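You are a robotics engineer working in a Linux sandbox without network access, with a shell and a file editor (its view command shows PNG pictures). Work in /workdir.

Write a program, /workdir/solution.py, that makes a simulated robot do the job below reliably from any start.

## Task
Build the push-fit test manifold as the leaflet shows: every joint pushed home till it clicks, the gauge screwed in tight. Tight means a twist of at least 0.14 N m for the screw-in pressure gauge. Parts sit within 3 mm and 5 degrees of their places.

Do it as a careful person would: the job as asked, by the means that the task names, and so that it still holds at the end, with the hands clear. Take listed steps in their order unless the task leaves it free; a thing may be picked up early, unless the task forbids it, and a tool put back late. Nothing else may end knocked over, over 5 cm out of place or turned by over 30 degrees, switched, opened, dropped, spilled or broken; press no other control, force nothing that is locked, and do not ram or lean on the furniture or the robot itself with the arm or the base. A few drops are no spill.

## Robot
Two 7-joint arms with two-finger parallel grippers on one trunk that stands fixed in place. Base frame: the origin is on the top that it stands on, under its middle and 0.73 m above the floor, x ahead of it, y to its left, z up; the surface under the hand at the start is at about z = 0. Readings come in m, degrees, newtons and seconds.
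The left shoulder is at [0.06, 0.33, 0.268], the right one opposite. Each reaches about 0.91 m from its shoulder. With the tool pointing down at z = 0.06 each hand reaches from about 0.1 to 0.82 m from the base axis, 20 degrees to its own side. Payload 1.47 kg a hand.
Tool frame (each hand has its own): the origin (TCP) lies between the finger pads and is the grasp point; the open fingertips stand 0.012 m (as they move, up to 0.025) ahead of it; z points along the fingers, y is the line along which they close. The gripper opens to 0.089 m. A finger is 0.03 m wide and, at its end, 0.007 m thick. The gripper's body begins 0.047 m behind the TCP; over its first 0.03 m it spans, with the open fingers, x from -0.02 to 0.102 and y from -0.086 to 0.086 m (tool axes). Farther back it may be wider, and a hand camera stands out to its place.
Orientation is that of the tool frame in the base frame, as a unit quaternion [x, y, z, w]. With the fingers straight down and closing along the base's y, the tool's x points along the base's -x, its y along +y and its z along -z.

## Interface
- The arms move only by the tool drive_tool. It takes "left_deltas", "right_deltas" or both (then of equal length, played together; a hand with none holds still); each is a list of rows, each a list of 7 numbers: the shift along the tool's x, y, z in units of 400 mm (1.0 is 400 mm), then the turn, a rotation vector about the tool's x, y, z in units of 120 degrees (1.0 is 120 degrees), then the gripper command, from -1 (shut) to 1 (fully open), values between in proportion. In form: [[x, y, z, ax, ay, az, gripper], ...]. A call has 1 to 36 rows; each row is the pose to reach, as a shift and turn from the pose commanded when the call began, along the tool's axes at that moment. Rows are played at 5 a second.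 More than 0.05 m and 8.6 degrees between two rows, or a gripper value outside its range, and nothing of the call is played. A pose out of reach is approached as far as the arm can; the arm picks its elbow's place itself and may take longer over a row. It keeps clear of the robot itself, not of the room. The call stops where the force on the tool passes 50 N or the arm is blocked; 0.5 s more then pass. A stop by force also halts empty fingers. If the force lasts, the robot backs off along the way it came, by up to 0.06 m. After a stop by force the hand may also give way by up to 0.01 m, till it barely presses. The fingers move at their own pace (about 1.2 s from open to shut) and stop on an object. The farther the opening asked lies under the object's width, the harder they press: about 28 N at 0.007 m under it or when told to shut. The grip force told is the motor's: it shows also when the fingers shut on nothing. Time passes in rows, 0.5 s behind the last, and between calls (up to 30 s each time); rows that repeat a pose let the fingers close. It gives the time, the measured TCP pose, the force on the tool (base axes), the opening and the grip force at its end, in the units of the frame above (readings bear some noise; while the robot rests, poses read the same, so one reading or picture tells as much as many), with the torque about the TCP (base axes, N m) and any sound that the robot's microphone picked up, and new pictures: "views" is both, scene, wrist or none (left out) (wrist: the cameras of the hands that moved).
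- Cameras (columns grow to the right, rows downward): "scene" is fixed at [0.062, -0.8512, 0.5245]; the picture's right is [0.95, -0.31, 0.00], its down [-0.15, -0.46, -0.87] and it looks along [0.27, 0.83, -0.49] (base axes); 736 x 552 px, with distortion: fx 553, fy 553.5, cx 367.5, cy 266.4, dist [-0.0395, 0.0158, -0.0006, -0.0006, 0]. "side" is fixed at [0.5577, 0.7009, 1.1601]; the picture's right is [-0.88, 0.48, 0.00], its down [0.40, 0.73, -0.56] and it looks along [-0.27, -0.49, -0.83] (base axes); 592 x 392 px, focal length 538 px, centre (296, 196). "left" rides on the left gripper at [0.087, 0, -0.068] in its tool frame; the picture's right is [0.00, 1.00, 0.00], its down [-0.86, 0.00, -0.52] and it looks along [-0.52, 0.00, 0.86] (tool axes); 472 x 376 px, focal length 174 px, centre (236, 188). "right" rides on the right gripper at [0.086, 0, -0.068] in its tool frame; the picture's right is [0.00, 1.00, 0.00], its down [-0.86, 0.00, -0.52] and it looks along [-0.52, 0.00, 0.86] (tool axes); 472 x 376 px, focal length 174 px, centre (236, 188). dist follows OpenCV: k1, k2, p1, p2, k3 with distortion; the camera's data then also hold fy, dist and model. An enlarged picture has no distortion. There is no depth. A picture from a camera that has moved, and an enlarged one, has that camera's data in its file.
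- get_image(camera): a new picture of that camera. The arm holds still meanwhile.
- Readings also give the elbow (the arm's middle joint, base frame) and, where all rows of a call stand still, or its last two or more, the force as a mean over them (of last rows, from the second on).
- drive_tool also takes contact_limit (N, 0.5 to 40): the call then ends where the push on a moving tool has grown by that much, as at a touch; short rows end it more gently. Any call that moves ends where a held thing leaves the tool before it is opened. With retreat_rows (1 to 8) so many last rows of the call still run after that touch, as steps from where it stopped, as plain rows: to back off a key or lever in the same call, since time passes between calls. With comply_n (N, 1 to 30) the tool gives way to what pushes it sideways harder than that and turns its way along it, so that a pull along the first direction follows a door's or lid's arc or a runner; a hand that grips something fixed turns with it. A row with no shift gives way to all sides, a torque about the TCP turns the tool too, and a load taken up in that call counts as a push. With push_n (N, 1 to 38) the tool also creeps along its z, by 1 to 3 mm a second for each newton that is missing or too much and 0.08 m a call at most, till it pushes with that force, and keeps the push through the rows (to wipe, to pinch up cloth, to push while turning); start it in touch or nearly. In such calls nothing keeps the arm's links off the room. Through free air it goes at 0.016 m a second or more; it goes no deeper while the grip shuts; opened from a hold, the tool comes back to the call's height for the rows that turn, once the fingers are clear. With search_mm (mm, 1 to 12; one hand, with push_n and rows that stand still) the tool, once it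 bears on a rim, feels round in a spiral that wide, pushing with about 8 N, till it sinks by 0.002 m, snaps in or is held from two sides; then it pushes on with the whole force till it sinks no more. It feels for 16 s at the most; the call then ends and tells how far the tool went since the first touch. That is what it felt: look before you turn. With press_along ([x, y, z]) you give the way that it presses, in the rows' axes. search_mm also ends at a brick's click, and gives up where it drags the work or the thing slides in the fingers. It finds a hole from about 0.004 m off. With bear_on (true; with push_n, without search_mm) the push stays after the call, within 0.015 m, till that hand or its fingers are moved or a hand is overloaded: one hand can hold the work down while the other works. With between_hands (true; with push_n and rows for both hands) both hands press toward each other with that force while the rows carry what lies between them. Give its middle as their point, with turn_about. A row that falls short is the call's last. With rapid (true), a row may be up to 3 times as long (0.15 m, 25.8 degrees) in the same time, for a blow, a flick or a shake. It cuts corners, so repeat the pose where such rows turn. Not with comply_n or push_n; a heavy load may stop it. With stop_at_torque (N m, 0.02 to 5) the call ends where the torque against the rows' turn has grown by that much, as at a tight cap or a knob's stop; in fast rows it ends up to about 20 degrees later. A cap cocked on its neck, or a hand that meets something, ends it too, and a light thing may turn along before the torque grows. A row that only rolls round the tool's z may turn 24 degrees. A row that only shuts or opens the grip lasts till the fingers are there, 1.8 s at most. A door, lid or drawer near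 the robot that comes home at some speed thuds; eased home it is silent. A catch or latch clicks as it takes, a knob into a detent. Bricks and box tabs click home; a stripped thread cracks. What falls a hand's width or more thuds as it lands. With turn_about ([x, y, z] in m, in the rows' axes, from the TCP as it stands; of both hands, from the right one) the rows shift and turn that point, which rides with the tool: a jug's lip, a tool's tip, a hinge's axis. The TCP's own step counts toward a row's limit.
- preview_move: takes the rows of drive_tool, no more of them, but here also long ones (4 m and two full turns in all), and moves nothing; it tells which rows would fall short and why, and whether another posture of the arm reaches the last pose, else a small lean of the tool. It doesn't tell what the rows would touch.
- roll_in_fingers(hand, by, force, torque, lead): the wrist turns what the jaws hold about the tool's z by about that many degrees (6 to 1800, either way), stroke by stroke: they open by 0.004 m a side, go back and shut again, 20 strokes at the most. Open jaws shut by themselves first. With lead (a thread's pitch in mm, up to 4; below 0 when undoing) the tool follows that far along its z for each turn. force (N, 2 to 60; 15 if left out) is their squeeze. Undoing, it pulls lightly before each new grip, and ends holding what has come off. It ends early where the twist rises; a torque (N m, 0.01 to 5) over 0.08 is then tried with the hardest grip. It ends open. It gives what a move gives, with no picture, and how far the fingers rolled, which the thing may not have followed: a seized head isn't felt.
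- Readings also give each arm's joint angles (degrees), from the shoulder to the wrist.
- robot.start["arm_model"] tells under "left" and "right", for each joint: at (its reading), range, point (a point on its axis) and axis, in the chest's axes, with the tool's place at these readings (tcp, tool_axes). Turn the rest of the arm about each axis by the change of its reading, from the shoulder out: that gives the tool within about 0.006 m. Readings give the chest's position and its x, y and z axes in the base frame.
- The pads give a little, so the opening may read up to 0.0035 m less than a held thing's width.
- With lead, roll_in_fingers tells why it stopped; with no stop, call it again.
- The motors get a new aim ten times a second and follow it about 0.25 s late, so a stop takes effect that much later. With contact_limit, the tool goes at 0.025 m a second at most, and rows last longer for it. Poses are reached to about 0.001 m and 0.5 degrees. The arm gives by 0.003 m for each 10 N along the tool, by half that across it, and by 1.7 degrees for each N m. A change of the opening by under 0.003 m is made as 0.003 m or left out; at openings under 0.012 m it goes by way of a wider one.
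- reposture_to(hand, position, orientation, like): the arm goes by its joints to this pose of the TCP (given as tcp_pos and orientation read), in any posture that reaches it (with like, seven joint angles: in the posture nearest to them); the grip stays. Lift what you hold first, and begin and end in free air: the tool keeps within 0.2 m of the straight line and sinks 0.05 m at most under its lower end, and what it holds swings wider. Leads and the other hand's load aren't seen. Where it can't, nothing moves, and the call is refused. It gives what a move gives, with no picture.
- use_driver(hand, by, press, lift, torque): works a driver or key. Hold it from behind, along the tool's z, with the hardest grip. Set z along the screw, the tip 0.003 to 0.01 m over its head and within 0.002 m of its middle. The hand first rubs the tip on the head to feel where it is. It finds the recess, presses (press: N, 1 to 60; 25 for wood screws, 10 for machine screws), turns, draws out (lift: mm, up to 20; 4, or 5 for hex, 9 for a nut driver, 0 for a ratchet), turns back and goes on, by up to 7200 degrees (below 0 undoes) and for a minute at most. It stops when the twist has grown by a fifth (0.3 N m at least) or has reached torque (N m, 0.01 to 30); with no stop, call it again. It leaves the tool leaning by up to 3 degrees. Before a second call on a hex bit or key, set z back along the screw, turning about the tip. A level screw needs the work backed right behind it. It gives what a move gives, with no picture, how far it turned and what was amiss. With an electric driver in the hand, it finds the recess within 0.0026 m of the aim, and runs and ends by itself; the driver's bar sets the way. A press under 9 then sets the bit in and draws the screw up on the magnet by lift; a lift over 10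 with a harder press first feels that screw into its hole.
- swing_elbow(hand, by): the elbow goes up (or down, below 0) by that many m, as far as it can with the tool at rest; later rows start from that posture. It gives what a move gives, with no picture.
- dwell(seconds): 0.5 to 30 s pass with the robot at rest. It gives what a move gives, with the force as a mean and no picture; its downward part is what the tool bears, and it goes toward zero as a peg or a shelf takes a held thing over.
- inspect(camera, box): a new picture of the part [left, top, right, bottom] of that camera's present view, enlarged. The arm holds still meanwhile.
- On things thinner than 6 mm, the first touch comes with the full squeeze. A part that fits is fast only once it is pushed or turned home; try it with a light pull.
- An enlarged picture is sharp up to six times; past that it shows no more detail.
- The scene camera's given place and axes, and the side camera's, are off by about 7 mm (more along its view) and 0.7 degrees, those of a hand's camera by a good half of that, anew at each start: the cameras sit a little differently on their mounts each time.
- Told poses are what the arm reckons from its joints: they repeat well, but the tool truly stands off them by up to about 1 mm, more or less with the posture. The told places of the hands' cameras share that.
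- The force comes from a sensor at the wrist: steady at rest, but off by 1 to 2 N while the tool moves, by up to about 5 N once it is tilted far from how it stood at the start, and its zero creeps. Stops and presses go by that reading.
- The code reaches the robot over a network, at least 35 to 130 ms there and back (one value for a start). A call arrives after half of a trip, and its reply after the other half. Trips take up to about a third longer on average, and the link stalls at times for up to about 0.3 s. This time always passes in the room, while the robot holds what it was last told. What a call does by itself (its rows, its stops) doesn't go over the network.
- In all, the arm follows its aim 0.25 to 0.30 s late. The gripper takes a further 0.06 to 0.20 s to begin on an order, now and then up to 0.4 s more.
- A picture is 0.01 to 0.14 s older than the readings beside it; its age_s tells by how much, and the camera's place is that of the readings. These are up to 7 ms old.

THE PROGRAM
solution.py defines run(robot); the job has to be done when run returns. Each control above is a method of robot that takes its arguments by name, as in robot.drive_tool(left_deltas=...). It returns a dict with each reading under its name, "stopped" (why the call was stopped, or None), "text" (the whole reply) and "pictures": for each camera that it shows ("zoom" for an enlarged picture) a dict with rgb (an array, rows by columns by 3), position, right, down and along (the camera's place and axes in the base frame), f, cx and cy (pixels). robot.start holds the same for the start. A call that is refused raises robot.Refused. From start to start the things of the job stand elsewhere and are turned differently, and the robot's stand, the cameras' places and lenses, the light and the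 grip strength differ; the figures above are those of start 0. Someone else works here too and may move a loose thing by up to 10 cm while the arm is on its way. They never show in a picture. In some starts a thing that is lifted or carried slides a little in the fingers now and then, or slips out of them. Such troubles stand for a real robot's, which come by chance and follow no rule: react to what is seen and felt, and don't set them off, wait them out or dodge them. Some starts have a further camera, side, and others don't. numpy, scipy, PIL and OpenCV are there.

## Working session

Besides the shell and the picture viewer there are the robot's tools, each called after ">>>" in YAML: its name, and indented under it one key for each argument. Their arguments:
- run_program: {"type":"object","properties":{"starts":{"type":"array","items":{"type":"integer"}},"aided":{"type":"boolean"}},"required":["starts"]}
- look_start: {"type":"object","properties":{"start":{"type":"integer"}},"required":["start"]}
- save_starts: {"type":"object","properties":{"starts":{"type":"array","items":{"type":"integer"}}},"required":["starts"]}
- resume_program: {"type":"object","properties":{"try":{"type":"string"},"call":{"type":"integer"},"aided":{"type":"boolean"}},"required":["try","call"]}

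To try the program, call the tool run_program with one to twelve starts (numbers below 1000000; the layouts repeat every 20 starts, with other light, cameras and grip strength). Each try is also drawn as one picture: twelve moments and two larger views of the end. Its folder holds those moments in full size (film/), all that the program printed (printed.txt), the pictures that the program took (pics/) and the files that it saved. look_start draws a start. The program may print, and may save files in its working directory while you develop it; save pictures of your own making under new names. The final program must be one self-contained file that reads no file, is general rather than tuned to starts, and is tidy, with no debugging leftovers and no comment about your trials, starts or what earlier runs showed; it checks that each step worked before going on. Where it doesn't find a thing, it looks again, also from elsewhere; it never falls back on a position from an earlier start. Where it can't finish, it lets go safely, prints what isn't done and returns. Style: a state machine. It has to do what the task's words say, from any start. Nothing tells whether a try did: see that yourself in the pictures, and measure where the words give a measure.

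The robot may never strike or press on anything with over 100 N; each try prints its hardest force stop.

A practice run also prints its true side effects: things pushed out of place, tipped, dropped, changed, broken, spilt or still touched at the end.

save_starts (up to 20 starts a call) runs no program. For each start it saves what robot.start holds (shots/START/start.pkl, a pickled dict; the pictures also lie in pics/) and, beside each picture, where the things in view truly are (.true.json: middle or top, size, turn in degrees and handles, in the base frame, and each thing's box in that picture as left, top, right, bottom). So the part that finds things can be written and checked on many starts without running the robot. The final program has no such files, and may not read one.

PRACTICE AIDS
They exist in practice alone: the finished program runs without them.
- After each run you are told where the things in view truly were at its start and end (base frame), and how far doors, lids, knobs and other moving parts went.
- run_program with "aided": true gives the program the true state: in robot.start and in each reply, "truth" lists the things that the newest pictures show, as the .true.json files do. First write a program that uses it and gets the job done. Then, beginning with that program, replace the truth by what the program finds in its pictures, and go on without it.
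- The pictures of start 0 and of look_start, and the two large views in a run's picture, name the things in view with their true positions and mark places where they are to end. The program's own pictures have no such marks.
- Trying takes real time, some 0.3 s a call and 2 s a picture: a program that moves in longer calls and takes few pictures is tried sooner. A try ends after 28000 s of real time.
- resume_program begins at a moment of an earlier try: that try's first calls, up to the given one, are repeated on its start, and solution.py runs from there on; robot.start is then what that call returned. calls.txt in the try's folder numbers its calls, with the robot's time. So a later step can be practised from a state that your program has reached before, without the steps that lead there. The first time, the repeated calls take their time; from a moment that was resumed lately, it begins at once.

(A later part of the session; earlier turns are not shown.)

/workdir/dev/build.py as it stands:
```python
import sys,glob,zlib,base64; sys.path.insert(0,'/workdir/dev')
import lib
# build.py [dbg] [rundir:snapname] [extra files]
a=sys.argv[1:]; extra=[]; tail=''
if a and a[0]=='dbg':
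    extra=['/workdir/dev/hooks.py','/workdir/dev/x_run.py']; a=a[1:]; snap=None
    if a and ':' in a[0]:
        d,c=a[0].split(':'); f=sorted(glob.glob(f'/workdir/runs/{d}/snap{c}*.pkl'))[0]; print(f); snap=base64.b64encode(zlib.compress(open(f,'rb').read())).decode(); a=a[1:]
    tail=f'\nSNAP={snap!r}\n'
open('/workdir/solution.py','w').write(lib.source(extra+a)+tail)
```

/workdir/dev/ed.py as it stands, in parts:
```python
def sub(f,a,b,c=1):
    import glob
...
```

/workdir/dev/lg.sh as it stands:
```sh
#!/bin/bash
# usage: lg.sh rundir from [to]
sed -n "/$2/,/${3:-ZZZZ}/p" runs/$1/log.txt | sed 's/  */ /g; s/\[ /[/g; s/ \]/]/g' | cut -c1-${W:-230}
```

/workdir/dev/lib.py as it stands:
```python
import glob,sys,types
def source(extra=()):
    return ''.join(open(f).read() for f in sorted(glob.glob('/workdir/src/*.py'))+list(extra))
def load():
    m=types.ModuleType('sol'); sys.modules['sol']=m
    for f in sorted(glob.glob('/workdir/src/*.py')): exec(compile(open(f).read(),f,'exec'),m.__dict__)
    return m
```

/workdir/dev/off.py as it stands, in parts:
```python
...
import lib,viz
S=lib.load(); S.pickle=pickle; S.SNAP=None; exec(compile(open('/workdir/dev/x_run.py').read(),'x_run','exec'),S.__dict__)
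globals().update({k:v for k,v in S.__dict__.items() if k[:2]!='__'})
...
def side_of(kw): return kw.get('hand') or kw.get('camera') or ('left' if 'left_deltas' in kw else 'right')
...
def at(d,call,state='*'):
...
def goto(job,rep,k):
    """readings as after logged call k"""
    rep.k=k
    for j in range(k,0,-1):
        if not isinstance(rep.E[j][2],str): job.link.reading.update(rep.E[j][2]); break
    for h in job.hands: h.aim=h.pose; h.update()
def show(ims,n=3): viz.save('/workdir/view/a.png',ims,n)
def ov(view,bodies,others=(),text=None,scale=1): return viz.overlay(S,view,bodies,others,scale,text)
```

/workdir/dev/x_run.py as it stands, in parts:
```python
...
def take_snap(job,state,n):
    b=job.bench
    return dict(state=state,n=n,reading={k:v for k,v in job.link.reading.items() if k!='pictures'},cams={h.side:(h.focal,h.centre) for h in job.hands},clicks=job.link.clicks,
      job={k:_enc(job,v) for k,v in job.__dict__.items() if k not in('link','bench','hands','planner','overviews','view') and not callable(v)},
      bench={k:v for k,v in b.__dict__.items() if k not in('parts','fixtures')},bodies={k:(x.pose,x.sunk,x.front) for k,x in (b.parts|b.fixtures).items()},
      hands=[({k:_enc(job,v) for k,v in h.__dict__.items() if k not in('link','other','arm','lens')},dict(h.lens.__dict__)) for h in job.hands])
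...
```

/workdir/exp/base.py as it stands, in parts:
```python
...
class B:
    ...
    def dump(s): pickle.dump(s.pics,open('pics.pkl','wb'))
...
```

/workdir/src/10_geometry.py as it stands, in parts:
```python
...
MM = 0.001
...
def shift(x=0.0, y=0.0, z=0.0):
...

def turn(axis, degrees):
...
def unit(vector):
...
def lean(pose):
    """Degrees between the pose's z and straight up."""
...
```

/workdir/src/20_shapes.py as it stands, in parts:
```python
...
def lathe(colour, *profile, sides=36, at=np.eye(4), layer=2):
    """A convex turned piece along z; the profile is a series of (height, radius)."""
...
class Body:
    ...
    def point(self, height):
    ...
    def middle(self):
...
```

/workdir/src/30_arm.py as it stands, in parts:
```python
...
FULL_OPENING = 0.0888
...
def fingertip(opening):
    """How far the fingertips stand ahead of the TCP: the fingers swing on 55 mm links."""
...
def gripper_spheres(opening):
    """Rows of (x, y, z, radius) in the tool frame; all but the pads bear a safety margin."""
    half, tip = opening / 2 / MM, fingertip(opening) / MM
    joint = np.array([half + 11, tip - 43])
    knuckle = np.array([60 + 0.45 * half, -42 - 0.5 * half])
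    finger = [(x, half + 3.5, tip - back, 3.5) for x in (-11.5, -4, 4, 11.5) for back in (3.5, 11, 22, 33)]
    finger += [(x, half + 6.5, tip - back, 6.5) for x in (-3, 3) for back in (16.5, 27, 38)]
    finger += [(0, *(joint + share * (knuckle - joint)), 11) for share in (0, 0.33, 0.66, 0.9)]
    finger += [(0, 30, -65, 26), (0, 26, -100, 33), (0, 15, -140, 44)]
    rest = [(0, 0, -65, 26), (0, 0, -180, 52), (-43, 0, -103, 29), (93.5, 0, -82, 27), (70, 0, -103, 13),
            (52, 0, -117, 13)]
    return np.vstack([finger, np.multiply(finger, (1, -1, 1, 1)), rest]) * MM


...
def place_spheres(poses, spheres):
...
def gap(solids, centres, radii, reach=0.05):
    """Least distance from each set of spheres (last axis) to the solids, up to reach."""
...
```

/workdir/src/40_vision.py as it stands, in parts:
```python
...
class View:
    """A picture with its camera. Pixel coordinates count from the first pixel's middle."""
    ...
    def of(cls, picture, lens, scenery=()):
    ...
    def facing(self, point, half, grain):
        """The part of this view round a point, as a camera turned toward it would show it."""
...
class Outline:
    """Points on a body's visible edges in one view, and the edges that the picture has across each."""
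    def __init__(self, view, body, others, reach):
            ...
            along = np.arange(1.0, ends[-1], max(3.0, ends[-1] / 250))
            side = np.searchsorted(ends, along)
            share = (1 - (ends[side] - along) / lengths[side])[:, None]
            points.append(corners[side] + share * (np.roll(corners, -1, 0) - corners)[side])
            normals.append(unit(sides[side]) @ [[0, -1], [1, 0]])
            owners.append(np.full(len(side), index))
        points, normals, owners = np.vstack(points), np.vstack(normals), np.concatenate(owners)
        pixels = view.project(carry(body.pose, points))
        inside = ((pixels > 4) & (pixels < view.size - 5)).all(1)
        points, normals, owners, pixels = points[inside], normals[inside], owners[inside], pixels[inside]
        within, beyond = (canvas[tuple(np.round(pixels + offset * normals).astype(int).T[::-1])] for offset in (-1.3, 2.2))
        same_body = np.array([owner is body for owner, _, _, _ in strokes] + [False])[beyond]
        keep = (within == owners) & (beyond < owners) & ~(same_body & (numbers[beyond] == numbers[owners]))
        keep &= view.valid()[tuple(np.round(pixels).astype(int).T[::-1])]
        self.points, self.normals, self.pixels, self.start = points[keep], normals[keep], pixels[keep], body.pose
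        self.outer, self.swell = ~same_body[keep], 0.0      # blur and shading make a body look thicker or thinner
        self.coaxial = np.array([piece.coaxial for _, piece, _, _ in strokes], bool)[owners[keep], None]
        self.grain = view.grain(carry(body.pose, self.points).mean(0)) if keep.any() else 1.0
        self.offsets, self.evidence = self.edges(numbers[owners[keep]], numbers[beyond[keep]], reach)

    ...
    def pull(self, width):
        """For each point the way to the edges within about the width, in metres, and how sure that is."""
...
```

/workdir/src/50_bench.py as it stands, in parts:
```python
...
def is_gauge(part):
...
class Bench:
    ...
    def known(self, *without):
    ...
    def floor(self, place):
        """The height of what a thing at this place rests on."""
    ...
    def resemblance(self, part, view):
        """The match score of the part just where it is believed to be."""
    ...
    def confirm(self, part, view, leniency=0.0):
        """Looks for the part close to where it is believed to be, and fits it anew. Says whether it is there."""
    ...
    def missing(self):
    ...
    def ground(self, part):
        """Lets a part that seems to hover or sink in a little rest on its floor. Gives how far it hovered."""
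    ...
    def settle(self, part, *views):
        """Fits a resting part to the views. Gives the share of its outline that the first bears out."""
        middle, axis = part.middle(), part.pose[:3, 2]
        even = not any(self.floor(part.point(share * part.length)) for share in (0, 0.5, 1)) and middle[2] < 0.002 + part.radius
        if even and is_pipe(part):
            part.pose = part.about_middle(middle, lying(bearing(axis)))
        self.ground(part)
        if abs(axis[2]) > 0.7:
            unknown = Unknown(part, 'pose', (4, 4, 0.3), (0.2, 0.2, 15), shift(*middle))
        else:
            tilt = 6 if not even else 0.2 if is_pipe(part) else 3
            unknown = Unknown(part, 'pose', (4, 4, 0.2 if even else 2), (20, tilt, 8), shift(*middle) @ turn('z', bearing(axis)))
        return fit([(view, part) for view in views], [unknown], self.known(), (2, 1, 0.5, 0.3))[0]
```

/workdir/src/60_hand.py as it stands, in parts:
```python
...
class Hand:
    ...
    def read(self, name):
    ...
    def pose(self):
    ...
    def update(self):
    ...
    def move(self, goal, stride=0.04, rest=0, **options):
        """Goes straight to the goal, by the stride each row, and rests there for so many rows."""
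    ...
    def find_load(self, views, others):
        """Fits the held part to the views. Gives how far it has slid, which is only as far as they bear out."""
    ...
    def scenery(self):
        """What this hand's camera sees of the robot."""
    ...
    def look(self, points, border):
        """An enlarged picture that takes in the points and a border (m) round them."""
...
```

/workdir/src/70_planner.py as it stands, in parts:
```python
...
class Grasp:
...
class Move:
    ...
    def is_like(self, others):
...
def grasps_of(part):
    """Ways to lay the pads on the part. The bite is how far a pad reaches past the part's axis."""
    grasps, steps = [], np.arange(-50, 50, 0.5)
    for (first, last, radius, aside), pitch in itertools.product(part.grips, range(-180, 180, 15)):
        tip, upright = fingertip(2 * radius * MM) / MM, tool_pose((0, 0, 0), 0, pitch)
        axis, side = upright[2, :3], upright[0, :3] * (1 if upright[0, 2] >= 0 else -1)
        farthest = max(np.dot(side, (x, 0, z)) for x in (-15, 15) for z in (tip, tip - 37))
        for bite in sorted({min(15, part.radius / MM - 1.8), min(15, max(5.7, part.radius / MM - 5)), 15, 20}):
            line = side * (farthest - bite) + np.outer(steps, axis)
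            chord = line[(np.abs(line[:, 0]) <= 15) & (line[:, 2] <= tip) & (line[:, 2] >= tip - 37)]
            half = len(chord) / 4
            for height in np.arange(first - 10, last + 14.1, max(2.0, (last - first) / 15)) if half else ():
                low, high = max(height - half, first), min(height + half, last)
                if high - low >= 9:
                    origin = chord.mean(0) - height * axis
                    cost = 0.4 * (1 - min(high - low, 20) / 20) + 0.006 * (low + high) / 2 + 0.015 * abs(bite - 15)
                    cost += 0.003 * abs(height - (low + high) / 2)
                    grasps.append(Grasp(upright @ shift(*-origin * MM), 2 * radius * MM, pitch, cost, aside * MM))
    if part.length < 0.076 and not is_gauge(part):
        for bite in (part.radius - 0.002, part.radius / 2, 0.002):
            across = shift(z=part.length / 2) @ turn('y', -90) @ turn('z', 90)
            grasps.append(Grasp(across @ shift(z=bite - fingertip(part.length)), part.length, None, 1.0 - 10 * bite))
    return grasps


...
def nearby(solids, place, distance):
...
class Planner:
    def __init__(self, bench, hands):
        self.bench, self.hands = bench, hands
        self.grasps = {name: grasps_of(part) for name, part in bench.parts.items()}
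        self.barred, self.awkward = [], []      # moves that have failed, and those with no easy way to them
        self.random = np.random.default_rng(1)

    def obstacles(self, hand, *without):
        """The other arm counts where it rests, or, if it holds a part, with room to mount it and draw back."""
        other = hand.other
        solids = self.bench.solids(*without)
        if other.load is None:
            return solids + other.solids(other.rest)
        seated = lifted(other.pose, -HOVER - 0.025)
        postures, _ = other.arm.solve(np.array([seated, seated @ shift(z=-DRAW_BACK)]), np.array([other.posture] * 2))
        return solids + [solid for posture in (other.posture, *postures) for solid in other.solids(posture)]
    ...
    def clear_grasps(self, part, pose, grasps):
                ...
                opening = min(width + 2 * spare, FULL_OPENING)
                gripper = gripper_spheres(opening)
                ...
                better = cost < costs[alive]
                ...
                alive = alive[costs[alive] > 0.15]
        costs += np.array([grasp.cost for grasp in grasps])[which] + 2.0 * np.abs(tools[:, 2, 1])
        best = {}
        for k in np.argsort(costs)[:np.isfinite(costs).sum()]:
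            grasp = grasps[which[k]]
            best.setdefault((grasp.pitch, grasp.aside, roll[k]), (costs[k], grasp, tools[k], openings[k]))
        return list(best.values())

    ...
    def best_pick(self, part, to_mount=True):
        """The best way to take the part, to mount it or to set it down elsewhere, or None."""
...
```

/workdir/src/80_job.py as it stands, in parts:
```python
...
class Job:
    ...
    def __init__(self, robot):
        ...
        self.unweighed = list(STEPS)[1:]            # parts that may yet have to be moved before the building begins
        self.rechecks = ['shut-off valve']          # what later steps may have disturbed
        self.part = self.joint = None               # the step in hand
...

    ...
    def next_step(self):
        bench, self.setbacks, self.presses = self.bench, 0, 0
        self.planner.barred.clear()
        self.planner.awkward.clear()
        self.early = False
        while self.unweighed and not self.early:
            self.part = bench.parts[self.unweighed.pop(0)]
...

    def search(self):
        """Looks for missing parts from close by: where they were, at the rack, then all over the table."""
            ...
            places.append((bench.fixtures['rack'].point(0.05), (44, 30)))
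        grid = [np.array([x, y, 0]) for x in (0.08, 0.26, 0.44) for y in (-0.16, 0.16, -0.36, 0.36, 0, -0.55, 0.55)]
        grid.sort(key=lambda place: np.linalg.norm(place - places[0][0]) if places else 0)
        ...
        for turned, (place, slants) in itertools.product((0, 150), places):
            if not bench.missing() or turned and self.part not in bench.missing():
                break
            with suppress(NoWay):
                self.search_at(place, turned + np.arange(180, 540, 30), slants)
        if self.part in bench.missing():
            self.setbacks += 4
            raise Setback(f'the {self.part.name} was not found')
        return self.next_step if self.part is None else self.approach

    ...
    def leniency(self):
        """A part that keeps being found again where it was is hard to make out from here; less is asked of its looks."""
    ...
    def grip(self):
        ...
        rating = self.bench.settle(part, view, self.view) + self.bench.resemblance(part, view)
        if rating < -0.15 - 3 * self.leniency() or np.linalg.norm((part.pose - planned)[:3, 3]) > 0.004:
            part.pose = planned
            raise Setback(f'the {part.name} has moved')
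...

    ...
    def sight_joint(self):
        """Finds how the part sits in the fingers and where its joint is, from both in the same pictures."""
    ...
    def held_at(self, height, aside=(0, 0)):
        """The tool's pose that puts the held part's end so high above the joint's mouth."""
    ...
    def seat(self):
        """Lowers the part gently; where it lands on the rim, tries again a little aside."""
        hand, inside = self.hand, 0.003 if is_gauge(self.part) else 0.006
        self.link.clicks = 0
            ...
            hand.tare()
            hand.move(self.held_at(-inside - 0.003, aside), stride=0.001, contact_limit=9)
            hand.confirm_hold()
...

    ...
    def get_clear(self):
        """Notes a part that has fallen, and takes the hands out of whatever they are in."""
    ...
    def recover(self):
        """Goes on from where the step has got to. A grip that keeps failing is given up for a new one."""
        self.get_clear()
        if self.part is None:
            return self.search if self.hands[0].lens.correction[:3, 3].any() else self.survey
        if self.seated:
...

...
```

View /workdir/view/a.png

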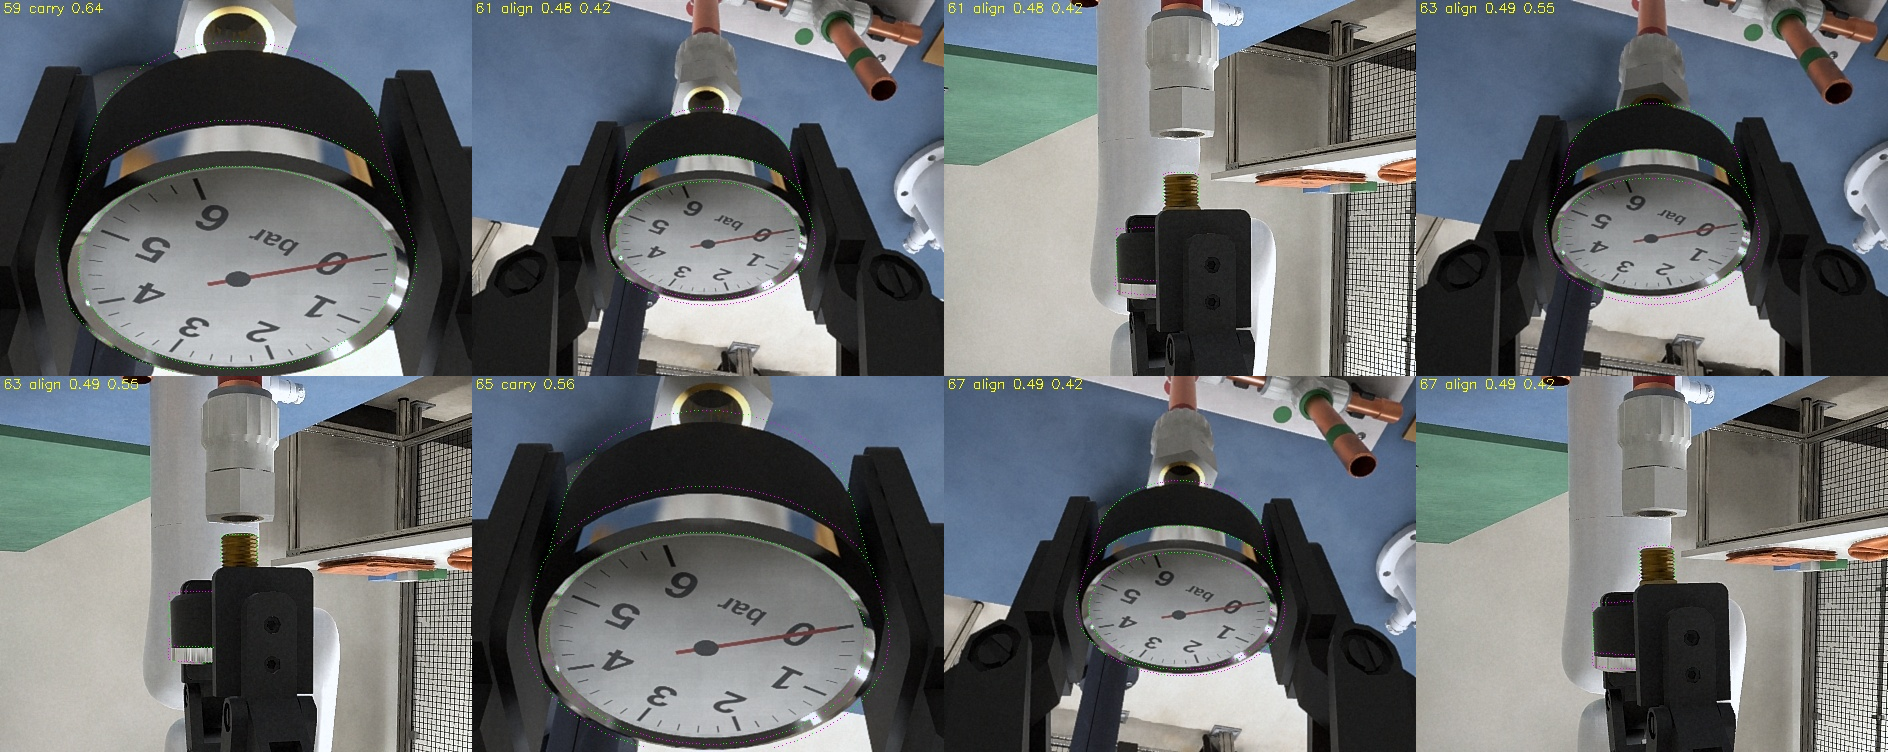

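```bash
cd /workdir; cp -r src /tmp/src_026; cat dev/ed.py; cat dev/t11.py; cat > /tmp/e1.py <<'E'
import sys; sys.path.insert(0,'dev'); from ed import *
sub('30',"""    finger += [(x, half + 6.5, tip - back, 6.5) for x in (-3, 3) for back in (16.5, 27, 38)]
""","""    finger += [(x, half + 7.5, tip - back, 6.5) for x in (-3, 3) for back in (16.5, 27, 38)]
    finger += [(x, half + 12.5, tip - back, 2) for x in (-7.5, 0, 7.5) for back in (10.5, 18)]
""")
sub('70',"""        for bite in (part.radius - 0.002, part.radius / 2, 0.002):
            across = shift(z=part.length / 2) @ turn('y', -90) @ turn('z', 90)
            grasps.append(Grasp(across @ shift(z=bite - fingertip(part.length)), part.length, None, 1.0 - 10 * bite))
""","""        across = shift(z=part.length / 2) @ turn('y', -90) @ turn('z', 90) @ shift(z=-fingertip(part.length))
        for bite, off in itertools.product((part.radius - 0.002, part.radius / 2, 0.002), np.arange(-12, 13, 4) * MM):
            grasps.append(Grasp(across @ shift(x=off, z=bite), part.length, None, 1.0 - 10 * bite + 40 * abs(off)))
""")
sub('70',"""        costs += np.array([grasp.cost for grasp in grasps])[which] + 2.0 * np.abs(tools[:, 2, 1])
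""","""        costs += np.array([grasp.cost for grasp in grasps])[which] + 2.0 * np.abs(tools[:, 2, 1])
        wide = gripper_spheres(FULL_OPENING)    # the robot keeps clear of itself as if its fingers stood wide open
        costs += 150 * (0.01 - gap(nearby(columns, middle, 0.3), place_spheres(tools, wide), wide[:, 3], 0.01))
""")
sub('40',"""        inside = ((pixels > 4) & (pixels < view.size - 5)).all(1)
""","""        inside = ((pixels > 4) & (pixels < view.size - 5)).all(1)
        if body.sunk:       # the line where it enters a hole is no edge of its own
            inside &= points[:, 2] > body.sunk + 0.5 * MM
""")
sub('50',"""        even = not any(self.floor(part.point(share * part.length)) for share in (0, 0.5, 1)) and middle[2] < 0.002 + part.radius
""","""        floors = [self.floor(part.point(share * part.length)) for share in (0.5, 0, 1)]
        even = floors[0] == max(floors) and abs(middle[2] - floors[0] - part.radius) < 0.003
""")
E
python /tmp/e1.py
```

```text
def sub(f,a,b,c=1):
    import glob
    f=glob.glob('/workdir/src/'+f+'*')[0] if f.isdigit() else f
    s=open(f).read(); assert a in s,(f,a); assert c==0 or s.count(a)==1,('many',f,a); open(f,'w').write(s.replace(a,b))
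def between(f,a,b,new):
    import glob
    f=glob.glob('/workdir/src/'+f+'*')[0] if f.isdigit() else f
    s=open(f).read(); i=s.index(a); j=s.index(b,i+1) if b else len(s); open(f,'w').write(s[:i]+new+s[j:])
from fake import *
store=pickle.load(open('dev/layouts.pkl','rb'))
def layout(n):
    """n<20: the known layouts; beyond: the same places, shuffled a little, with random headings"""
    job,T,M=setup(n); b=job.bench; rnd=np.random.default_rng(n)
    for k,p in b.parts.items():
        c=np.array(T[TN[k]]['centre']); p.pose=store[n%20].get(k); racked=k[-4:]=='pipe' and k!='yellow pipe'
        if p.pose is None or np.linalg.norm((p.middle()-c)[:2])>.012:
            st=b.stances(p,c,False); p.pose=st[rnd.integers(len(st))] if not racked else shift(c[0],c[1],.005)
        if k!='shut-off valve': p.pose=shift(*c-p.middle())@p.pose
        if k=='yellow pipe' and c[2]<.009: p.pose=shift(*c)@turn('z',bearing(p.pose[:3,2])+180*rnd.integers(2))@turn('y',90)@shift(z=-.03)
        if k=='shut-off valve': p.pose=max([s for s in b.stances(p,p.middle(),False)],key=lambda s:np.trace(s[:3,:3].T@p.pose[:3,:3]))
        while n>=20 and not racked:
            st=b.stances(p,c+np.r_[rnd.uniform(-.06,.06,2),0],False); p.pose=st[rnd.integers(len(st))]; sp=load_spheres(p,p.pose)
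            if gap(b.solids(p)[1:]+[s for h in job.hands for s in h.arm.column],sp[:,:3]+[0,0,.006],sp[:,3])>.0005 and b.floor(p.middle())<.01: break
    for h in job.hands: job.rest(h)
    return job,T,M
def teleport(job,h,pose,w):
    q,_=h.arm.solve(pose[None],h.posture[None],8); r=job.link.reading
    r[h.side+'_tcp_pos']=pose[:3,3]; r[h.side+'_orientation']=Rotation.from_matrix(pose[:3,:3]).as_quat(); r[h.side+'_joint angles']=np.degrees(q[0]); r[h.side+'_width']=w; h.aim=pose; h.opening=w; h.update()
def pick(job,p,out):
    pl=job.planner
    for _ in range(8):
        mv=pl.best_pick(p,not job.early)
        if mv is None: raise NoWay('NONE')
        try: job.take_first([mv]); break
        except NoWay: out.append('x')
    else: raise NoWay('NOROUTE')
    h=mv.hand; out.append(f'{"EARLY " if job.early else "STAGE " if mv.staging else ""}{h.side[0]}{mv.grasp.pitch} {mv.cost:.1f}')
    h.load,h.in_tool,h.span=p,inverse(mv.goal)@p.pose,mv.grasp.width
    teleport(job,h,mv.above,h.span)
    return h,mv.staging
def play(n):
    job,T,M=layout(n); b=job.bench; pl=job.planner; outs=[]; t0=time.time(); job.rechecks=[]
    while job.next_step()!=job.finish:
        p,j=job.part,job.joint; name=p.name; out=[name[:3]]
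        try:
            for _ in range(3):
                h,st=pick(job,p,out)
                if not st: break
                mv=job.take_first(pl.useful_stagings(h)); p.pose=mv.goal@h.in_tool; h.let_go(mv.opening)
                if job.early: break
            if job.early: outs.append(' '.join(out)); continue
            mv=job.take_first(pl.mountings(h,p,inverse(h.in_tool),h.span))
            try: job.take_first(pl.side_views(h,j))
            except NoWay: out.append('NOWATCH')
            job.hand=h; job.leave_in_joint(); teleport(job,h,mv.goal@shift(z=-.05),mv.opening)
            if pl.barred: out.append(f'b{len(pl.barred)}')
            if name=='shut-off valve':
                e=job.lever_error(); out.append('err%.0f'%e)
                for k in range(4):
                    if abs(e)<1: break
                    for share in (1,.5,.25):
                        ms=pl.turning_picks(p,share*e)
                        if ms: break
                    job.take_first(ms); out.append(f't{share}'); p.pose=p.pose@turn('z',share*e); e=job.lever_error()
            if name!='gauge': job.take_first(pl.pressings(p))
        except NoWay as e:
            out.append('FAIL '+str(e)); [h.let_go() for h in job.hands]
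            if job.early: outs.append(' '.join(out)); continue
        p.pose=j.place(-j.depth,180.); b.mounted.add(name)
        if name[-4:]!='pipe' or len(out)>2 or name[0]=='y': outs.append(' '.join(out))
    print(n,'|'.join(outs),round(time.time()-t0),flush=True)
if __name__=='__main__':
    for n in map(int,sys.argv[1:]): play(n)
```

```bash
cd /workdir; cat > /tmp/e2.py <<'E'
import sys; sys.path.insert(0,'dev'); from ed import *
sub('70',"""        self.barred, self.awkward = [], []      # moves that have failed, and those with no easy way to them
        self.random = np.random.default_rng(1)
""","""        self.random = np.random.default_rng(1)
        self.failed, self.barred = [], []       # moves that have failed once, and those not to be tried again
        self.awkward = []                       # moves with no easy way to them

    def note_failure(self, move):
        (self.barred if move.is_like(self.failed) else self.failed).append(move)

    def start_afresh(self):
        self.failed, self.barred, self.awkward = [], [], []
""")
sub('80',"""        self.planner.barred.clear()
        self.planner.awkward.clear()
        self.early = False
""","""        self.planner.start_afresh()
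        self.early = False
""")
sub('80',"""                self.planner.barred.clear()
                self.setbacks += 2
""","""                self.planner.start_afresh()
                self.setbacks += 2
""")
sub('80',"""            self.planner.barred.clear()
            with suppress""","""            self.planner.start_afresh()
            with suppress""")
sub('80',"""        self.get_clear()
        if self.part is None:
""","""        if self.hand is not None and self.hand.entered is not None:
            self.planner.note_failure(self.hand.entered)
        self.get_clear()
        if self.part is None:
""")
sub('80',"""        self.rechecks = [""","""        self.sought = set()                         # parts that the last search did not find
        self.rechecks = [""")
sub('80',"""for x in (0.08, 0.26, 0.44) for y""","""for x in (0.08, 0.26, 0.44, -0.08) for y""")
sub('80',"""            if not bench.missing() or turned and self.part not in bench.missing():
                break
""","""            if self.part not in bench.missing() and (turned or self.sought.issuperset(bench.missing())):
                break
""")
sub('80',"""        if self.part in bench.missing():
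            self.setbacks += 4
""","""        self.sought = set(bench.missing())
        if self.part in self.sought:
            self.setbacks += 5
""")
sub('80',"""        if rating < -0.15 - 3 * self.leniency() or np.linalg.norm((part.pose - planned)[:3, 3]) > 0.004:
""","""        sideways = np.cross((part.pose - planned)[:3, 3], unit(part.middle() - view.pose[:3, 3]))
        if rating < -0.15 - 3 * self.leniency() or np.linalg.norm(sideways) > 0.005:
""")
sub('80',"0.003 if is_gauge(self.part) else 0.006","0.0025 if is_gauge(self.part) else 0.006")
sub('80',"self.held_at(-inside - 0.003, aside)","self.held_at(-inside - 0.0035, aside)")
sub('dev/x_run.py',"if k not in('link','bench','hands','planner','overviews','view')","if k not in('link','bench','hands','planner','overviews','view','sought')")
E
python /tmp/e2.py; cd dev; cat > t45.py <<'E'
from off import *
# red pipe false alarm
d='026_start92'
for c in (275,281):
    job,rep=at(d,c-3 if c==275 else 278,'approach') if 0 else at(d,c,'grip')
    p=job.part
    v0=View.of(rep.E[c][2]['pictures']['zoom'],job.hand.lens,job.hand.scenery()); job.bench.confirm(p,v0); print('approach',p.pose[:3,3])
    goto(job,rep,c+1); v=job.hand.look(p.middle(),p.length/2+.01)
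    s=job.bench.settle(p,v,v0); print(p.pose[:3,3],s,job.bench.resemblance(p,v))
# blue on the rack
d='026_start80'
job,rep=at(d,235,'approach'); p=job.part; print(p.middle(),p.pose[:3,2])
for k in range(236,240):
    if rep.E[k][0]=='inspect':
        goto(job,rep,k); h=job.hands[side_of(rep.E[k][1])=='left']
        v=View.of(rep.E[k][2]['pictures']['zoom'],h.lens,h.scenery()); print(job.bench.confirm(p,v),p.middle(),p.pose[:3,2])
for n,b in (job.bench.parts|job.bench.fixtures).items():
    if n in('green pipe','rack'): print(n,b.pose[:3,3])
t=time.time(); m=job.planner.best_pick(p); print(m and (m.hand.side,m.grasp.pitch,m.cost,m.staging,m.opening),time.time()-t)
for d,c in (('026_start86',53),('026_start92',182),('026_start83',70)):
    job,rep=at(d,c,'grip'); p=job.part
    t=time.time(); m=job.planner.best_pick(p,not job.early); print(d,p.name,m and (m.hand.side,m.grasp.pitch,np.round(m.grasp.pose[:3,3]*1000),m.cost,m.staging,m.opening,m.goal[:3,2]),time.time()-t)
    if m:
        w=gripper_spheres(FULL_OPENING); print('  wide gap',gap([s for h in job.hands for s in h.arm.berth],place_spheres(m.goal,w),w[:,3]))
E
python t45.py
```

```text
approach [0.2949 0.438  0.0045]
[0.2956 0.4351 0.0059] 0.7056547313091156 -0.11656781758782611
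approach [0.2951 0.4383 0.0044]
[0.2947 0.4384 0.0044] 0.6043700393926007 -0.16972938660485284
[0.3281 0.3589 0.0296] [-0.0513  0.9987 -0.0036]Traceback (most recent call last):
  File "/workdir/dev/t45.py", line 16, in <module>
    v=View.of(rep.E[k][2]['pictures']['zoom'],h.lens,h.scenery()); print(job.bench.confirm(p,v),p.middle(),p.pose[:3,2])
                                                                                                ~~~~~~~~^^
  File "/workdir/src/20_shapes.py", line 72, in middle
    return self.point(self.length / 2)
           ~~~~~~~~~~^^^^^^^^^^^^^^^^^
  File "/workdir/src/20_shapes.py", line 69, in point
    return carry(self.pose, [0, 0, height])
  File "/workdir/src/10_geometry.py", line 55, in carry
    return np.asarray(points) @ pose[:3, :3].T + pose[:3, 3]
                                ~~~~^^^^^^^^
TypeError: 'NoneType' object is not subscriptable
```

```bash
cd /workdir/dev; W=200 ../dev/lg.sh ../runs/026_start80 x 2>/dev/null; sed -n '/approach blue pipe call 235/,/setback/p' ../runs/026_start80/log.txt | sed 's/  */ /g' | cut -c1-150; cat > t46.py <<'E'
from off import *
d='026_start80'
job,rep=at(d,235,'approach'); p=job.part; b=job.bench; p0=p.pose
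print([(k,rep.E[k][0]) for k in range(235,241)], b.fixtures['rack'].pose[:3,3], b.floor(p.middle()))
k=[k for k in range(236,241) if rep.E[k][0]=='inspect'][0]
goto(job,rep,k); h=job.hands[side_of(rep.E[k][1])=='left']
v=View.of(rep.E[k][2]['pictures']['zoom'],h.lens,h.scenery())
ims=[ov(v,[p],b.known(p))]
s=b.settle(p,v); print(s,p.middle(),b.resemblance(p,v)); ims.append(ov(v,[p],b.known(p)))
p.pose=p0; print(b.ground(p),p.middle())
show(ims,2)
E
python t46.py
```

```text
== approach blue pipe call 235
236 drive l 1 t 437.5 [347.1 393.4 175.4] F [ 0.9 -0.1 0.4] T [ 0.04 0.12 -0.05] w 0.0353 0.1 
237 repos l 0 t 442.0 [324.4 429.3 133. ] F [ 0.6 -0.6 -2.2] T [-0.16 0.06 -0.09] w 0.0353 0.0 [ -35 -4 -11 143 32 77 -150] 
238 drive l 1 t 442.8 [324.5 429.3 133.1] F [ 0.4 -0.6 -2.1] T [-0.16 0.03 -0.06] w 0.0353 0.1 
 fit 35 blue pipe support 0.81 moved [-0.3 -1.7 -3.9] [-2. -0.1 -0.2] at [330.4 321.7 25.8] lean 92.2
 resemblance 0.52 approach
 fit 36 blue pipe support 0.64 moved [-0.1 -0.2 1.2] [1.5 0.1 0. ] at [326.8 396.4 24.2] lean 89.3
 resemblance -0.18 approach
!! setback no way to take the blue pipe
[(235, 'inspect'), (236, 'drive_tool'), (237, 'reposture_to'), (238, 'drive_tool'), (239, 'inspect'), (240, 'drive_tool')] [0.3059 0.3561 0.    ] 0.022
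0.0 [0.3281 0.3589 0.0296] 0.0
0.0 [0.3281 0.3589 0.0296]
```

View /workdir/view/a.png

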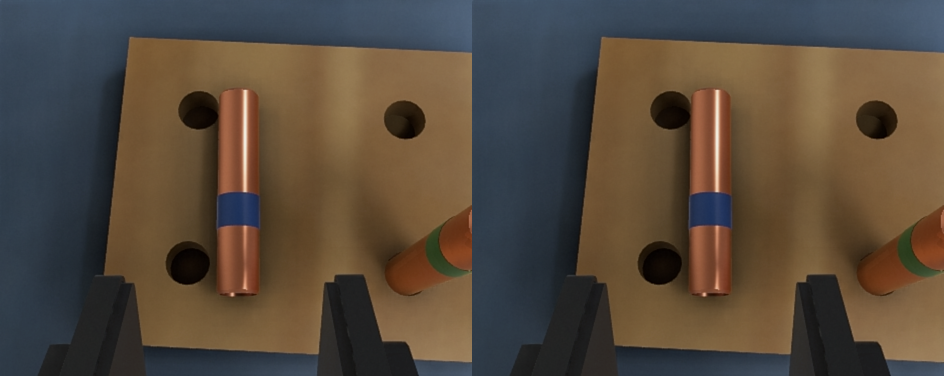

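```bash
cd /workdir/dev; python - <<'E'
import sys; sys.path.insert(0,'.'); from ed import *
sub('/workdir/dev/off.py',"""        if not isinstance(rep.E[j][2],str): job.link.reading.update(rep.E[j][2]); break
""","""        if not isinstance(rep.E[j][2],str) and 'left_tcp_pos' in rep.E[j][2]: job.link.reading.update(rep.E[j][2]); break
""")
E
python t45.py
```

```text
approach [0.2949 0.438  0.0045]
[0.2956 0.4351 0.0059] 0.7056547313091156 -0.11656781758782611
approach [0.2951 0.4383 0.0044]
[0.2947 0.4384 0.0044] 0.6043700393926007 -0.16972938660485284
[0.3281 0.3589 0.0296] [-0.0513  0.9987 -0.0036]
True [0.3285 0.3608 0.0295] [-0.0483  0.9988  0.0012]
green pipe [0.2665 0.3859 0.0053]
rack [0.3059 0.3561 0.    ]
('left', -45, np.float64(0.9774255502817615), False, np.float64(0.035)) 1.4399440288543701
026_start86 yellow pipe ('left', -105, array([-22.,   0.,   4.]), np.float64(4.009939950819611), True, np.float64(0.019), array([ 0.0211,  0.2554, -0.9666])) 1.0777127742767334
  wide gap 0.05000000074505806
026_start92 yellow pipe ('right', None, array([ 15., -12.,  30.]), np.float64(4.430254927404047), True, np.float64(0.08), array([ 0.0008,  0.0033, -1.    ])) 1.4693365097045898
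  wide gap 0.05000000074505806
026_start83 gauge fitting ('left', 120, array([21.,  0., 10.]), np.float64(5.31764215437464), True, np.float64(0.033600000000000005), array([-0.3209, -0.4354, -0.8411])) 1.357365369796753
  wide gap 0.008671045303344727
```

```bash
cd /workdir/dev; cat > t47.py <<'E'
from off import *
runs=[d.split('/')[-1] for d in sorted(glob.glob('/workdir/runs/02[56]_*')) if '86' not in d]
profiles={
 'old':lambda:[lathe('brass', (0, 6.5), (12, 6.5)), lathe('brass', (12, 8), (20, 8)),lathe('black', (20, 24.5), (38, 24.5)), lathe('chrome', (38, 25), (43, 25)),lathe('white', (43.05, 22))],
 'a':lambda:[lathe('brass', (0, 6.5), (12, 6.5)), lathe('brass', (12, 8), (20, 8)),lathe('black', (20, 23),(21.5,24.5), (38, 24.5)), lathe('chrome', (38, 25), (42, 25),(43,24)),lathe('white', (43.05, 22))],
 'b':lambda:[lathe('brass', (0, 6.5), (12, 6.5)), lathe('brass', (12, 8), (20, 8)),lathe('black', (20, 22.5),(22,24.5), (38, 24.5)), lathe('chrome', (38, 25), (42, 25),(43,23.5)),lathe('white', (42.5, 22.5),layer=3)],
}
data=[]
for d in runs:
    L=open(f'/workdir/runs/{d}/log.txt').read()
    for m in re.finditer(r'== align gauge call (\d+)',L):
        z=re.search(r"contact_limit': 9\} t [\d.]+ \[([^\]]*)\]",L[m.end():]); z=np.array(z[1].split(),float)
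        job,rep=at(d,int(m[1]),'align'); got=[]
        fl=Hand.find_load
        def spy(h,views,others): got.append((views,others)); return 0
        Hand.find_load=spy; job.sight_joint(); Hand.find_load=fl
        data.append((d,job,job.hand.in_tool,got[0],z))
pickle.dump(0,open('/tmp/x','wb'))
def score(pieces,verbose=False):
    out=[]
    for d,job,it,(views,others),z in data:
        h=job.hand; job.part.pieces=pieces; h.in_tool=it; h.update(); h.find_load(views,others)
        s=[float(o.pull(.00035)[1].sum()/max(len(o.points),20)) for o in (Outline(v,h.load,list(others),.001) for v in views)]
        out.append((*s,*(h.in_tool[:3,3]*1000),z[2]-h.in_tool[2,3]*1000-job.seen.mouth[2]*1000,lean(h.in_tool@turn('x',180))))
    out=np.array(out)
    if verbose: print(np.round(out,2))
    return np.round(out.mean(0),2),np.round(out.std(0),2)
if __name__=='__main__':
    for k,f in profiles.items(): print(k,*score(f(),k=='old'))
    d,job,it,(views,others),z=data[0]
    ims=[]
    for i in (0,3,5):
        d,job,it,(views,others),z=data[i]
        for v in views:
            c=job.part.middle(); w=v.facing(c,.034,.00016); ims.append(ov(w,[job.part],others))
    show(ims,4)
E
python t47.py
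```

```text
[[ 0.59  0.63  6.74 -0.05 44.08 -3.88  0.23]
 [ 0.57  0.6   0.7   0.13 36.43 -4.5   0.42]
 [ 0.59  0.67  0.87 -0.03 36.65 -4.33  0.37]
 [ 0.58  0.65  0.21  0.12 36.43 -4.39  0.55]
 [ 0.57  0.62  1.22 -0.41 36.51 -4.52  0.26]
 [ 0.56  0.59  0.66 -0.78 36.51 -3.77  0.29]
 [ 0.48  0.42  0.37  1.3  35.34 -2.71  0.09]
 [ 0.49  0.42  0.35  1.73 36.26 -2.86  1.05]
 [ 0.57  0.61  1.89 -0.66 36.79 -4.16  0.97]]
old [ 0.56  0.58  1.44  0.15 37.22 -3.9   0.47] [0.04 0.09 1.93 0.8  2.46 0.65 0.31]
a [ 0.61  0.58  1.28  0.12 37.19 -3.87  0.5 ] [0.02 0.09 1.93 0.69 2.44 0.57 0.32]
b [ 0.63  0.51  1.42  0.1  37.13 -3.82  0.73] [0.02 0.09 1.93 0.68 2.42 0.49 0.28]
```

View /workdir/view/a.png

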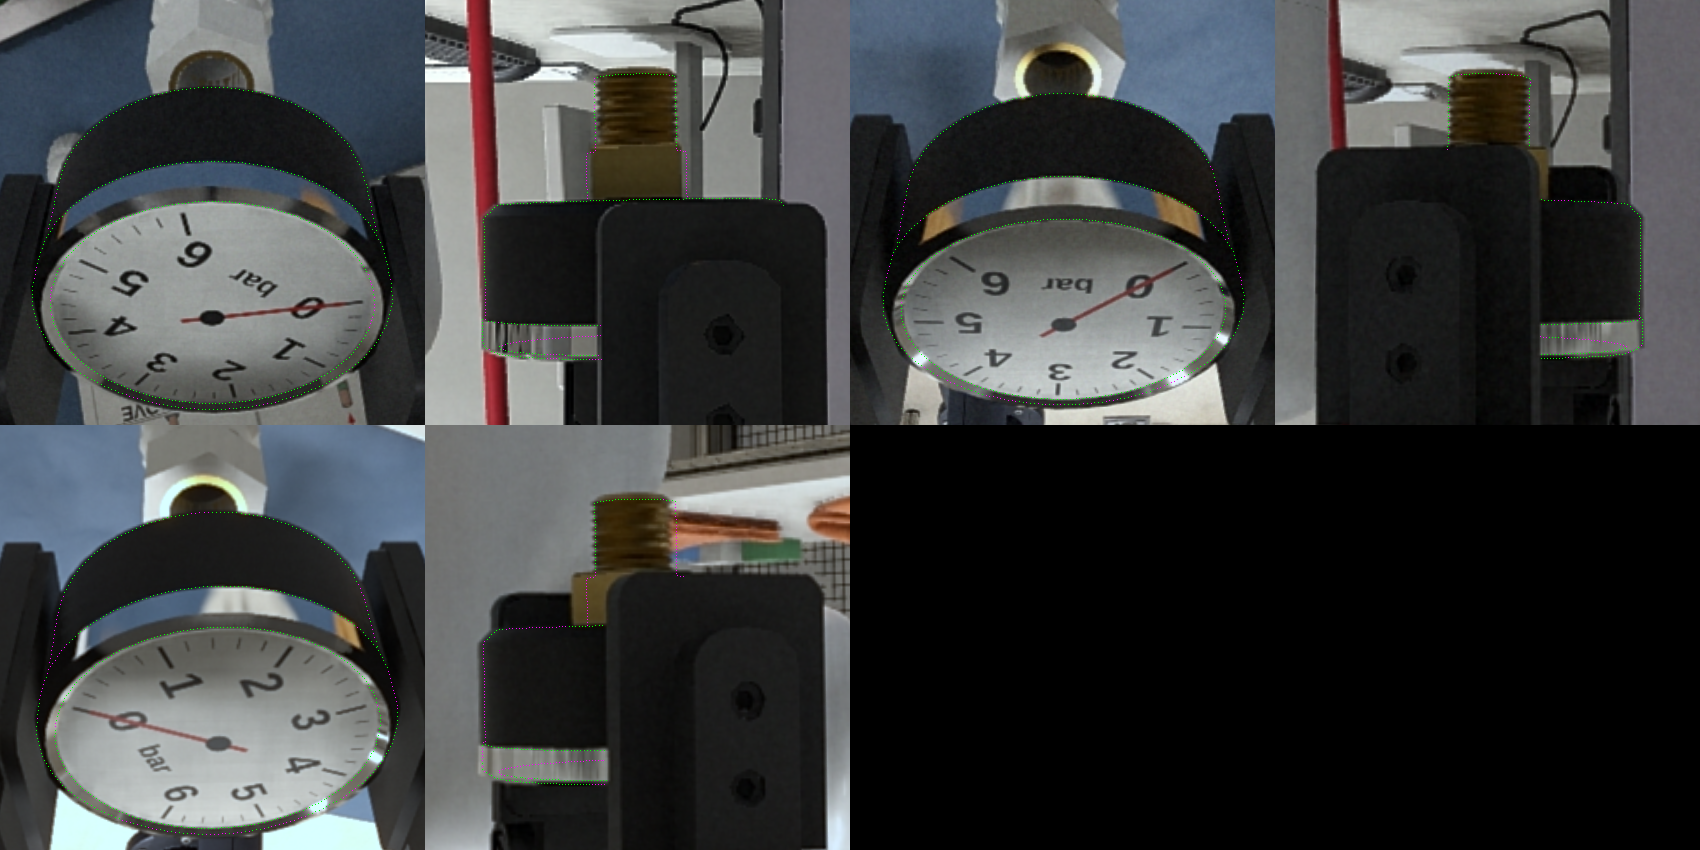

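```bash
cd /workdir/dev; cat > t48.py <<'E'
from t47 import *
def mk(ch=2,R=24.5,Rb=25,dial=22,top=43,band=38,tip=0):
    return [lathe('brass', (0, 6.5-tip),(tip+1e-3,6.5), (12, 6.5)), lathe('brass', (12, 8), (20, 8)),lathe('black', (20, R-ch),(20+ch,R), (band, R)), lathe('chrome', (band, Rb), (top-1, Rb),(top,Rb-1)),lathe('white', (top+.05, dial))]
for kw in ({},dict(dial=22.7),dict(R=24.9),dict(R=24.9,dial=22.7),dict(R=24.9,dial=22.7,top=43.6),dict(R=24.9,dial=22.7,tip=1),dict(R=24.9,dial=23.2),dict(R=24.9,Rb=25.3,dial=22.7)):
    print(kw,*score(mk(**kw)),flush=True)
E
python t48.py
```

```text
{} [ 0.61  0.58  1.35  0.1  37.29 -3.97  0.46] [0.01 0.1  1.94 0.68 2.37 0.42 0.29]
{'dial': 22.7} [ 0.61  0.59  1.71  0.26 37.24 -3.93  1.22] [0.02 0.08 1.84 0.71 2.6  0.99 0.62]
{'R': 24.9} [ 0.62  0.58  1.15  0.07 37.35 -4.03  0.53] [0.02 0.1  1.92 0.63 2.39 0.45 0.3 ]
{'R': 24.9, 'dial': 22.7} [ 0.62  0.59  1.51  0.09 37.4  -4.08  1.15] [0.02 0.1  1.9  0.58 2.49 0.8  0.58]
{'R': 24.9, 'dial': 22.7, 'top': 43.6} [ 0.58  0.55  1.56  0.16 37.26 -3.94  0.74] [0.02 0.09 1.81 0.54 2.5  0.93 0.74]
{'R': 24.9, 'dial': 22.7, 'tip': 1} [ 0.61  0.59  1.53  0.04 37.45 -4.13  1.21] [0.02 0.09 1.88 0.57 2.45 0.8  0.61]
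{'R': 24.9, 'dial': 23.2} [ 0.65  0.59  1.5   0.03 37.26 -3.94  1.25] [0.02 0.09 1.89 0.66 2.41 0.82 0.74]
{'R': 24.9, 'Rb': 25.3, 'dial': 22.7} [ 0.6   0.59  1.46  0.13 37.39 -4.07  1.18] [0.02 0.11 1.91 0.57 2.52 0.82 0.58]
```

```bash
cd /workdir; python - <<'E'
import sys; sys.path.insert(0,'dev'); from ed import *
sub('20',"lathe('black', (20, 24.5), (38, 24.5)), lathe('chrome', (38, 25), (43, 25)),","lathe('black', (20, 22.6), (22, 24.6), (38, 24.6)), lathe('chrome', (38, 25), (42, 25), (43, 24)),")
E
export OMP_NUM_THREADS=1 OPENBLAS_NUM_THREADS=1; (python dev/t11.py 0 1 2 3 4 5 6 7 8 9 > /tmp/a.txt 2>&1 &  python dev/t11.py 10 11 12 13 14 15 16 17 18 19 > /tmp/b.txt 2>&1; wait); cat /tmp/a.txt /tmp/b.txt
```

```text
Still running in the background as job /tmp/bash_jobs.1000/b3c2b31d609a (pid 8320).
```

```bash
cat /tmp/a.txt /tmp/b.txt | cut -c1-260
```

```text
0 gau l-75 1.1|gau l0 0.5|rel r-45 1.3|shu l-45 1.8 err-60 t1|yel l-90 1.5|sto l-30 2.5 79
1 rel EARLY l75 3.3|gau l-90 1.2|gau r0 0.9|rel l-45 0.7|shu l-75 2.8 err-90 t1|yel l-45 1.3|sto l0 0.5 82
2 yel EARLY r-105 3.3|gau l-90 1.2|gau r0 1.2|rel r-45 1.1|shu l-45 1.7 err-60 t1|yel r-60 1.2|sto l-30 1.5 75
3 rel EARLY l90 3.6|shu EARLY r-120 3.8|yel EARLY l-120 3.8|gau l-45 2.6|gau l0 0.6|rel l-45 0.8|shu r-45 2.1 err-60 t1|yel l-45 1.1|sto r-15 1.0 155
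4 yel EARLY l-75 3.3|sto EARLY l-15 3.2|gau l-60 1.5|gau l0 0.4|rel r-90 1.4|shu r-45 1.9 err-60 t1|yel l-75 1.0|sto l0 0.8 85
5 yel EARLY r105 3.2|gau r-75 2.1|gau r0 0.6|rel l-45 0.7|shu r-60 2.0 err-45 t1|yel r-45 1.0|sto r-15 0.9 74
6 yel EARLY rNone 4.2|sto EARLY l45 3.9|gau r-75 2.0|gau l0 0.4|rel l-45 1.2|shu r-45 2.0 err-45 t1|yel r-45 1.0|sto l0 1.0 87
7 shu EARLY l75 3.9|yel EARLY l-75 3.1|gau r-75 1.1|gau r0 0.7|rel r-45 1.0|shu l-45 1.7 err-75 t1|yel l-75 1.0|sto l-30 1.6 88
8 gau r-60 1.3|gau l0 0.4|rel l-45 1.3|shu r-45 2.9 err-75 t1|yel l-90 1.6|sto r0 0.7 95
9 gau EARLY l-30 3.4|gau l-60 2.5|gau l0 0.5|rel r-90 1.6|shu l-45 1.9 err-45 t1|yel l-45 1.1|sto l0 0.9 73
10 yel EARLY l-120 3.9|gau r-45 0.8|gau l0 0.7|rel l-45 0.8|shu r-60 2.4 err105 t1|yel l-75 1.0|sto l0 0.7 99
11 rel EARLY lNone 4.2|gau l-60 0.8|gau l0 0.6|rel l-45 0.8|shu l-75 2.6 err-105 t1|yel l-45 1.5|sto r-15 1.9 102
12 gau EARLY l-30 3.4|shu EARLY l105 3.2|yel EARLY rNone 4.7|gau l-90 1.9|gau r0 0.6|rel l-45 0.9|shu l-45 1.8 err-60 t1|yel r-60 1.1|sto l-30 1.5 121
13 gau EARLY rNone 4.0|gau EARLY l-30 3.2|shu EARLY lNone 4.0|gau r-45 0.6|gau l0 0.6|rel r-60 1.0|shu l-45 1.8 err-75 t1|yel r-45 0.9|sto l0 0.6 94
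14 gau EARLY l-30 3.3|yel FAIL NONE|gau r-75 0.9|gau l0 0.4|rel r-90 1.6|shu l-90 2.2 err-105 t1|yel STAGE rNone 4.1 r-45 1.0|sto l-15 1.1 79
15 gau EARLY l-120 3.9|rel EARLY l75 3.4|shu EARLY r75 3.3|gau l-45 0.7|gau r0 0.6|rel l-45 0.7|shu r-45 1.7 err-60 t1|yel l-75 1.1|sto l-30 1.5 140
16 gau EARLY l-90 3.7|rel EARLY l-90 3.2|yel EARLY l-120 3.3|gau l-60 0.7|gau l0 0.6|rel l-45 0.8|shu r-45 1.8 err-60 t1|yel r-60 1.1|sto l-15 1.1 95
17 gau r-60 0.8|gau l0 0.5|rel l-45 0.6|shu l-75 2.6 err-135 t1|yel l-75 1.0|sto r0 0.8 80
18 gau EARLY l-15 3.2|gau l-90 1.2|gau l0 0.6|rel r-45 1.7|shu l-75 1.8 err-105 t1|yel r-60 1.0|sto l15 1.3 84
19 yel EARLY rNone 4.1|gau r-45 0.6|gau r0 0.7|rel r75 1.3|shu l-90 2.4 err-135 t1|yel r-45 0.9|sto l0 0.6 77
```

```bash
cd /workdir; python dev/build.py dbg; df -h /workdir | tail -1; du -sh runs
```

```text
/dev/vda        252G  5.2G   76G   7% /
3.7G	runs
```

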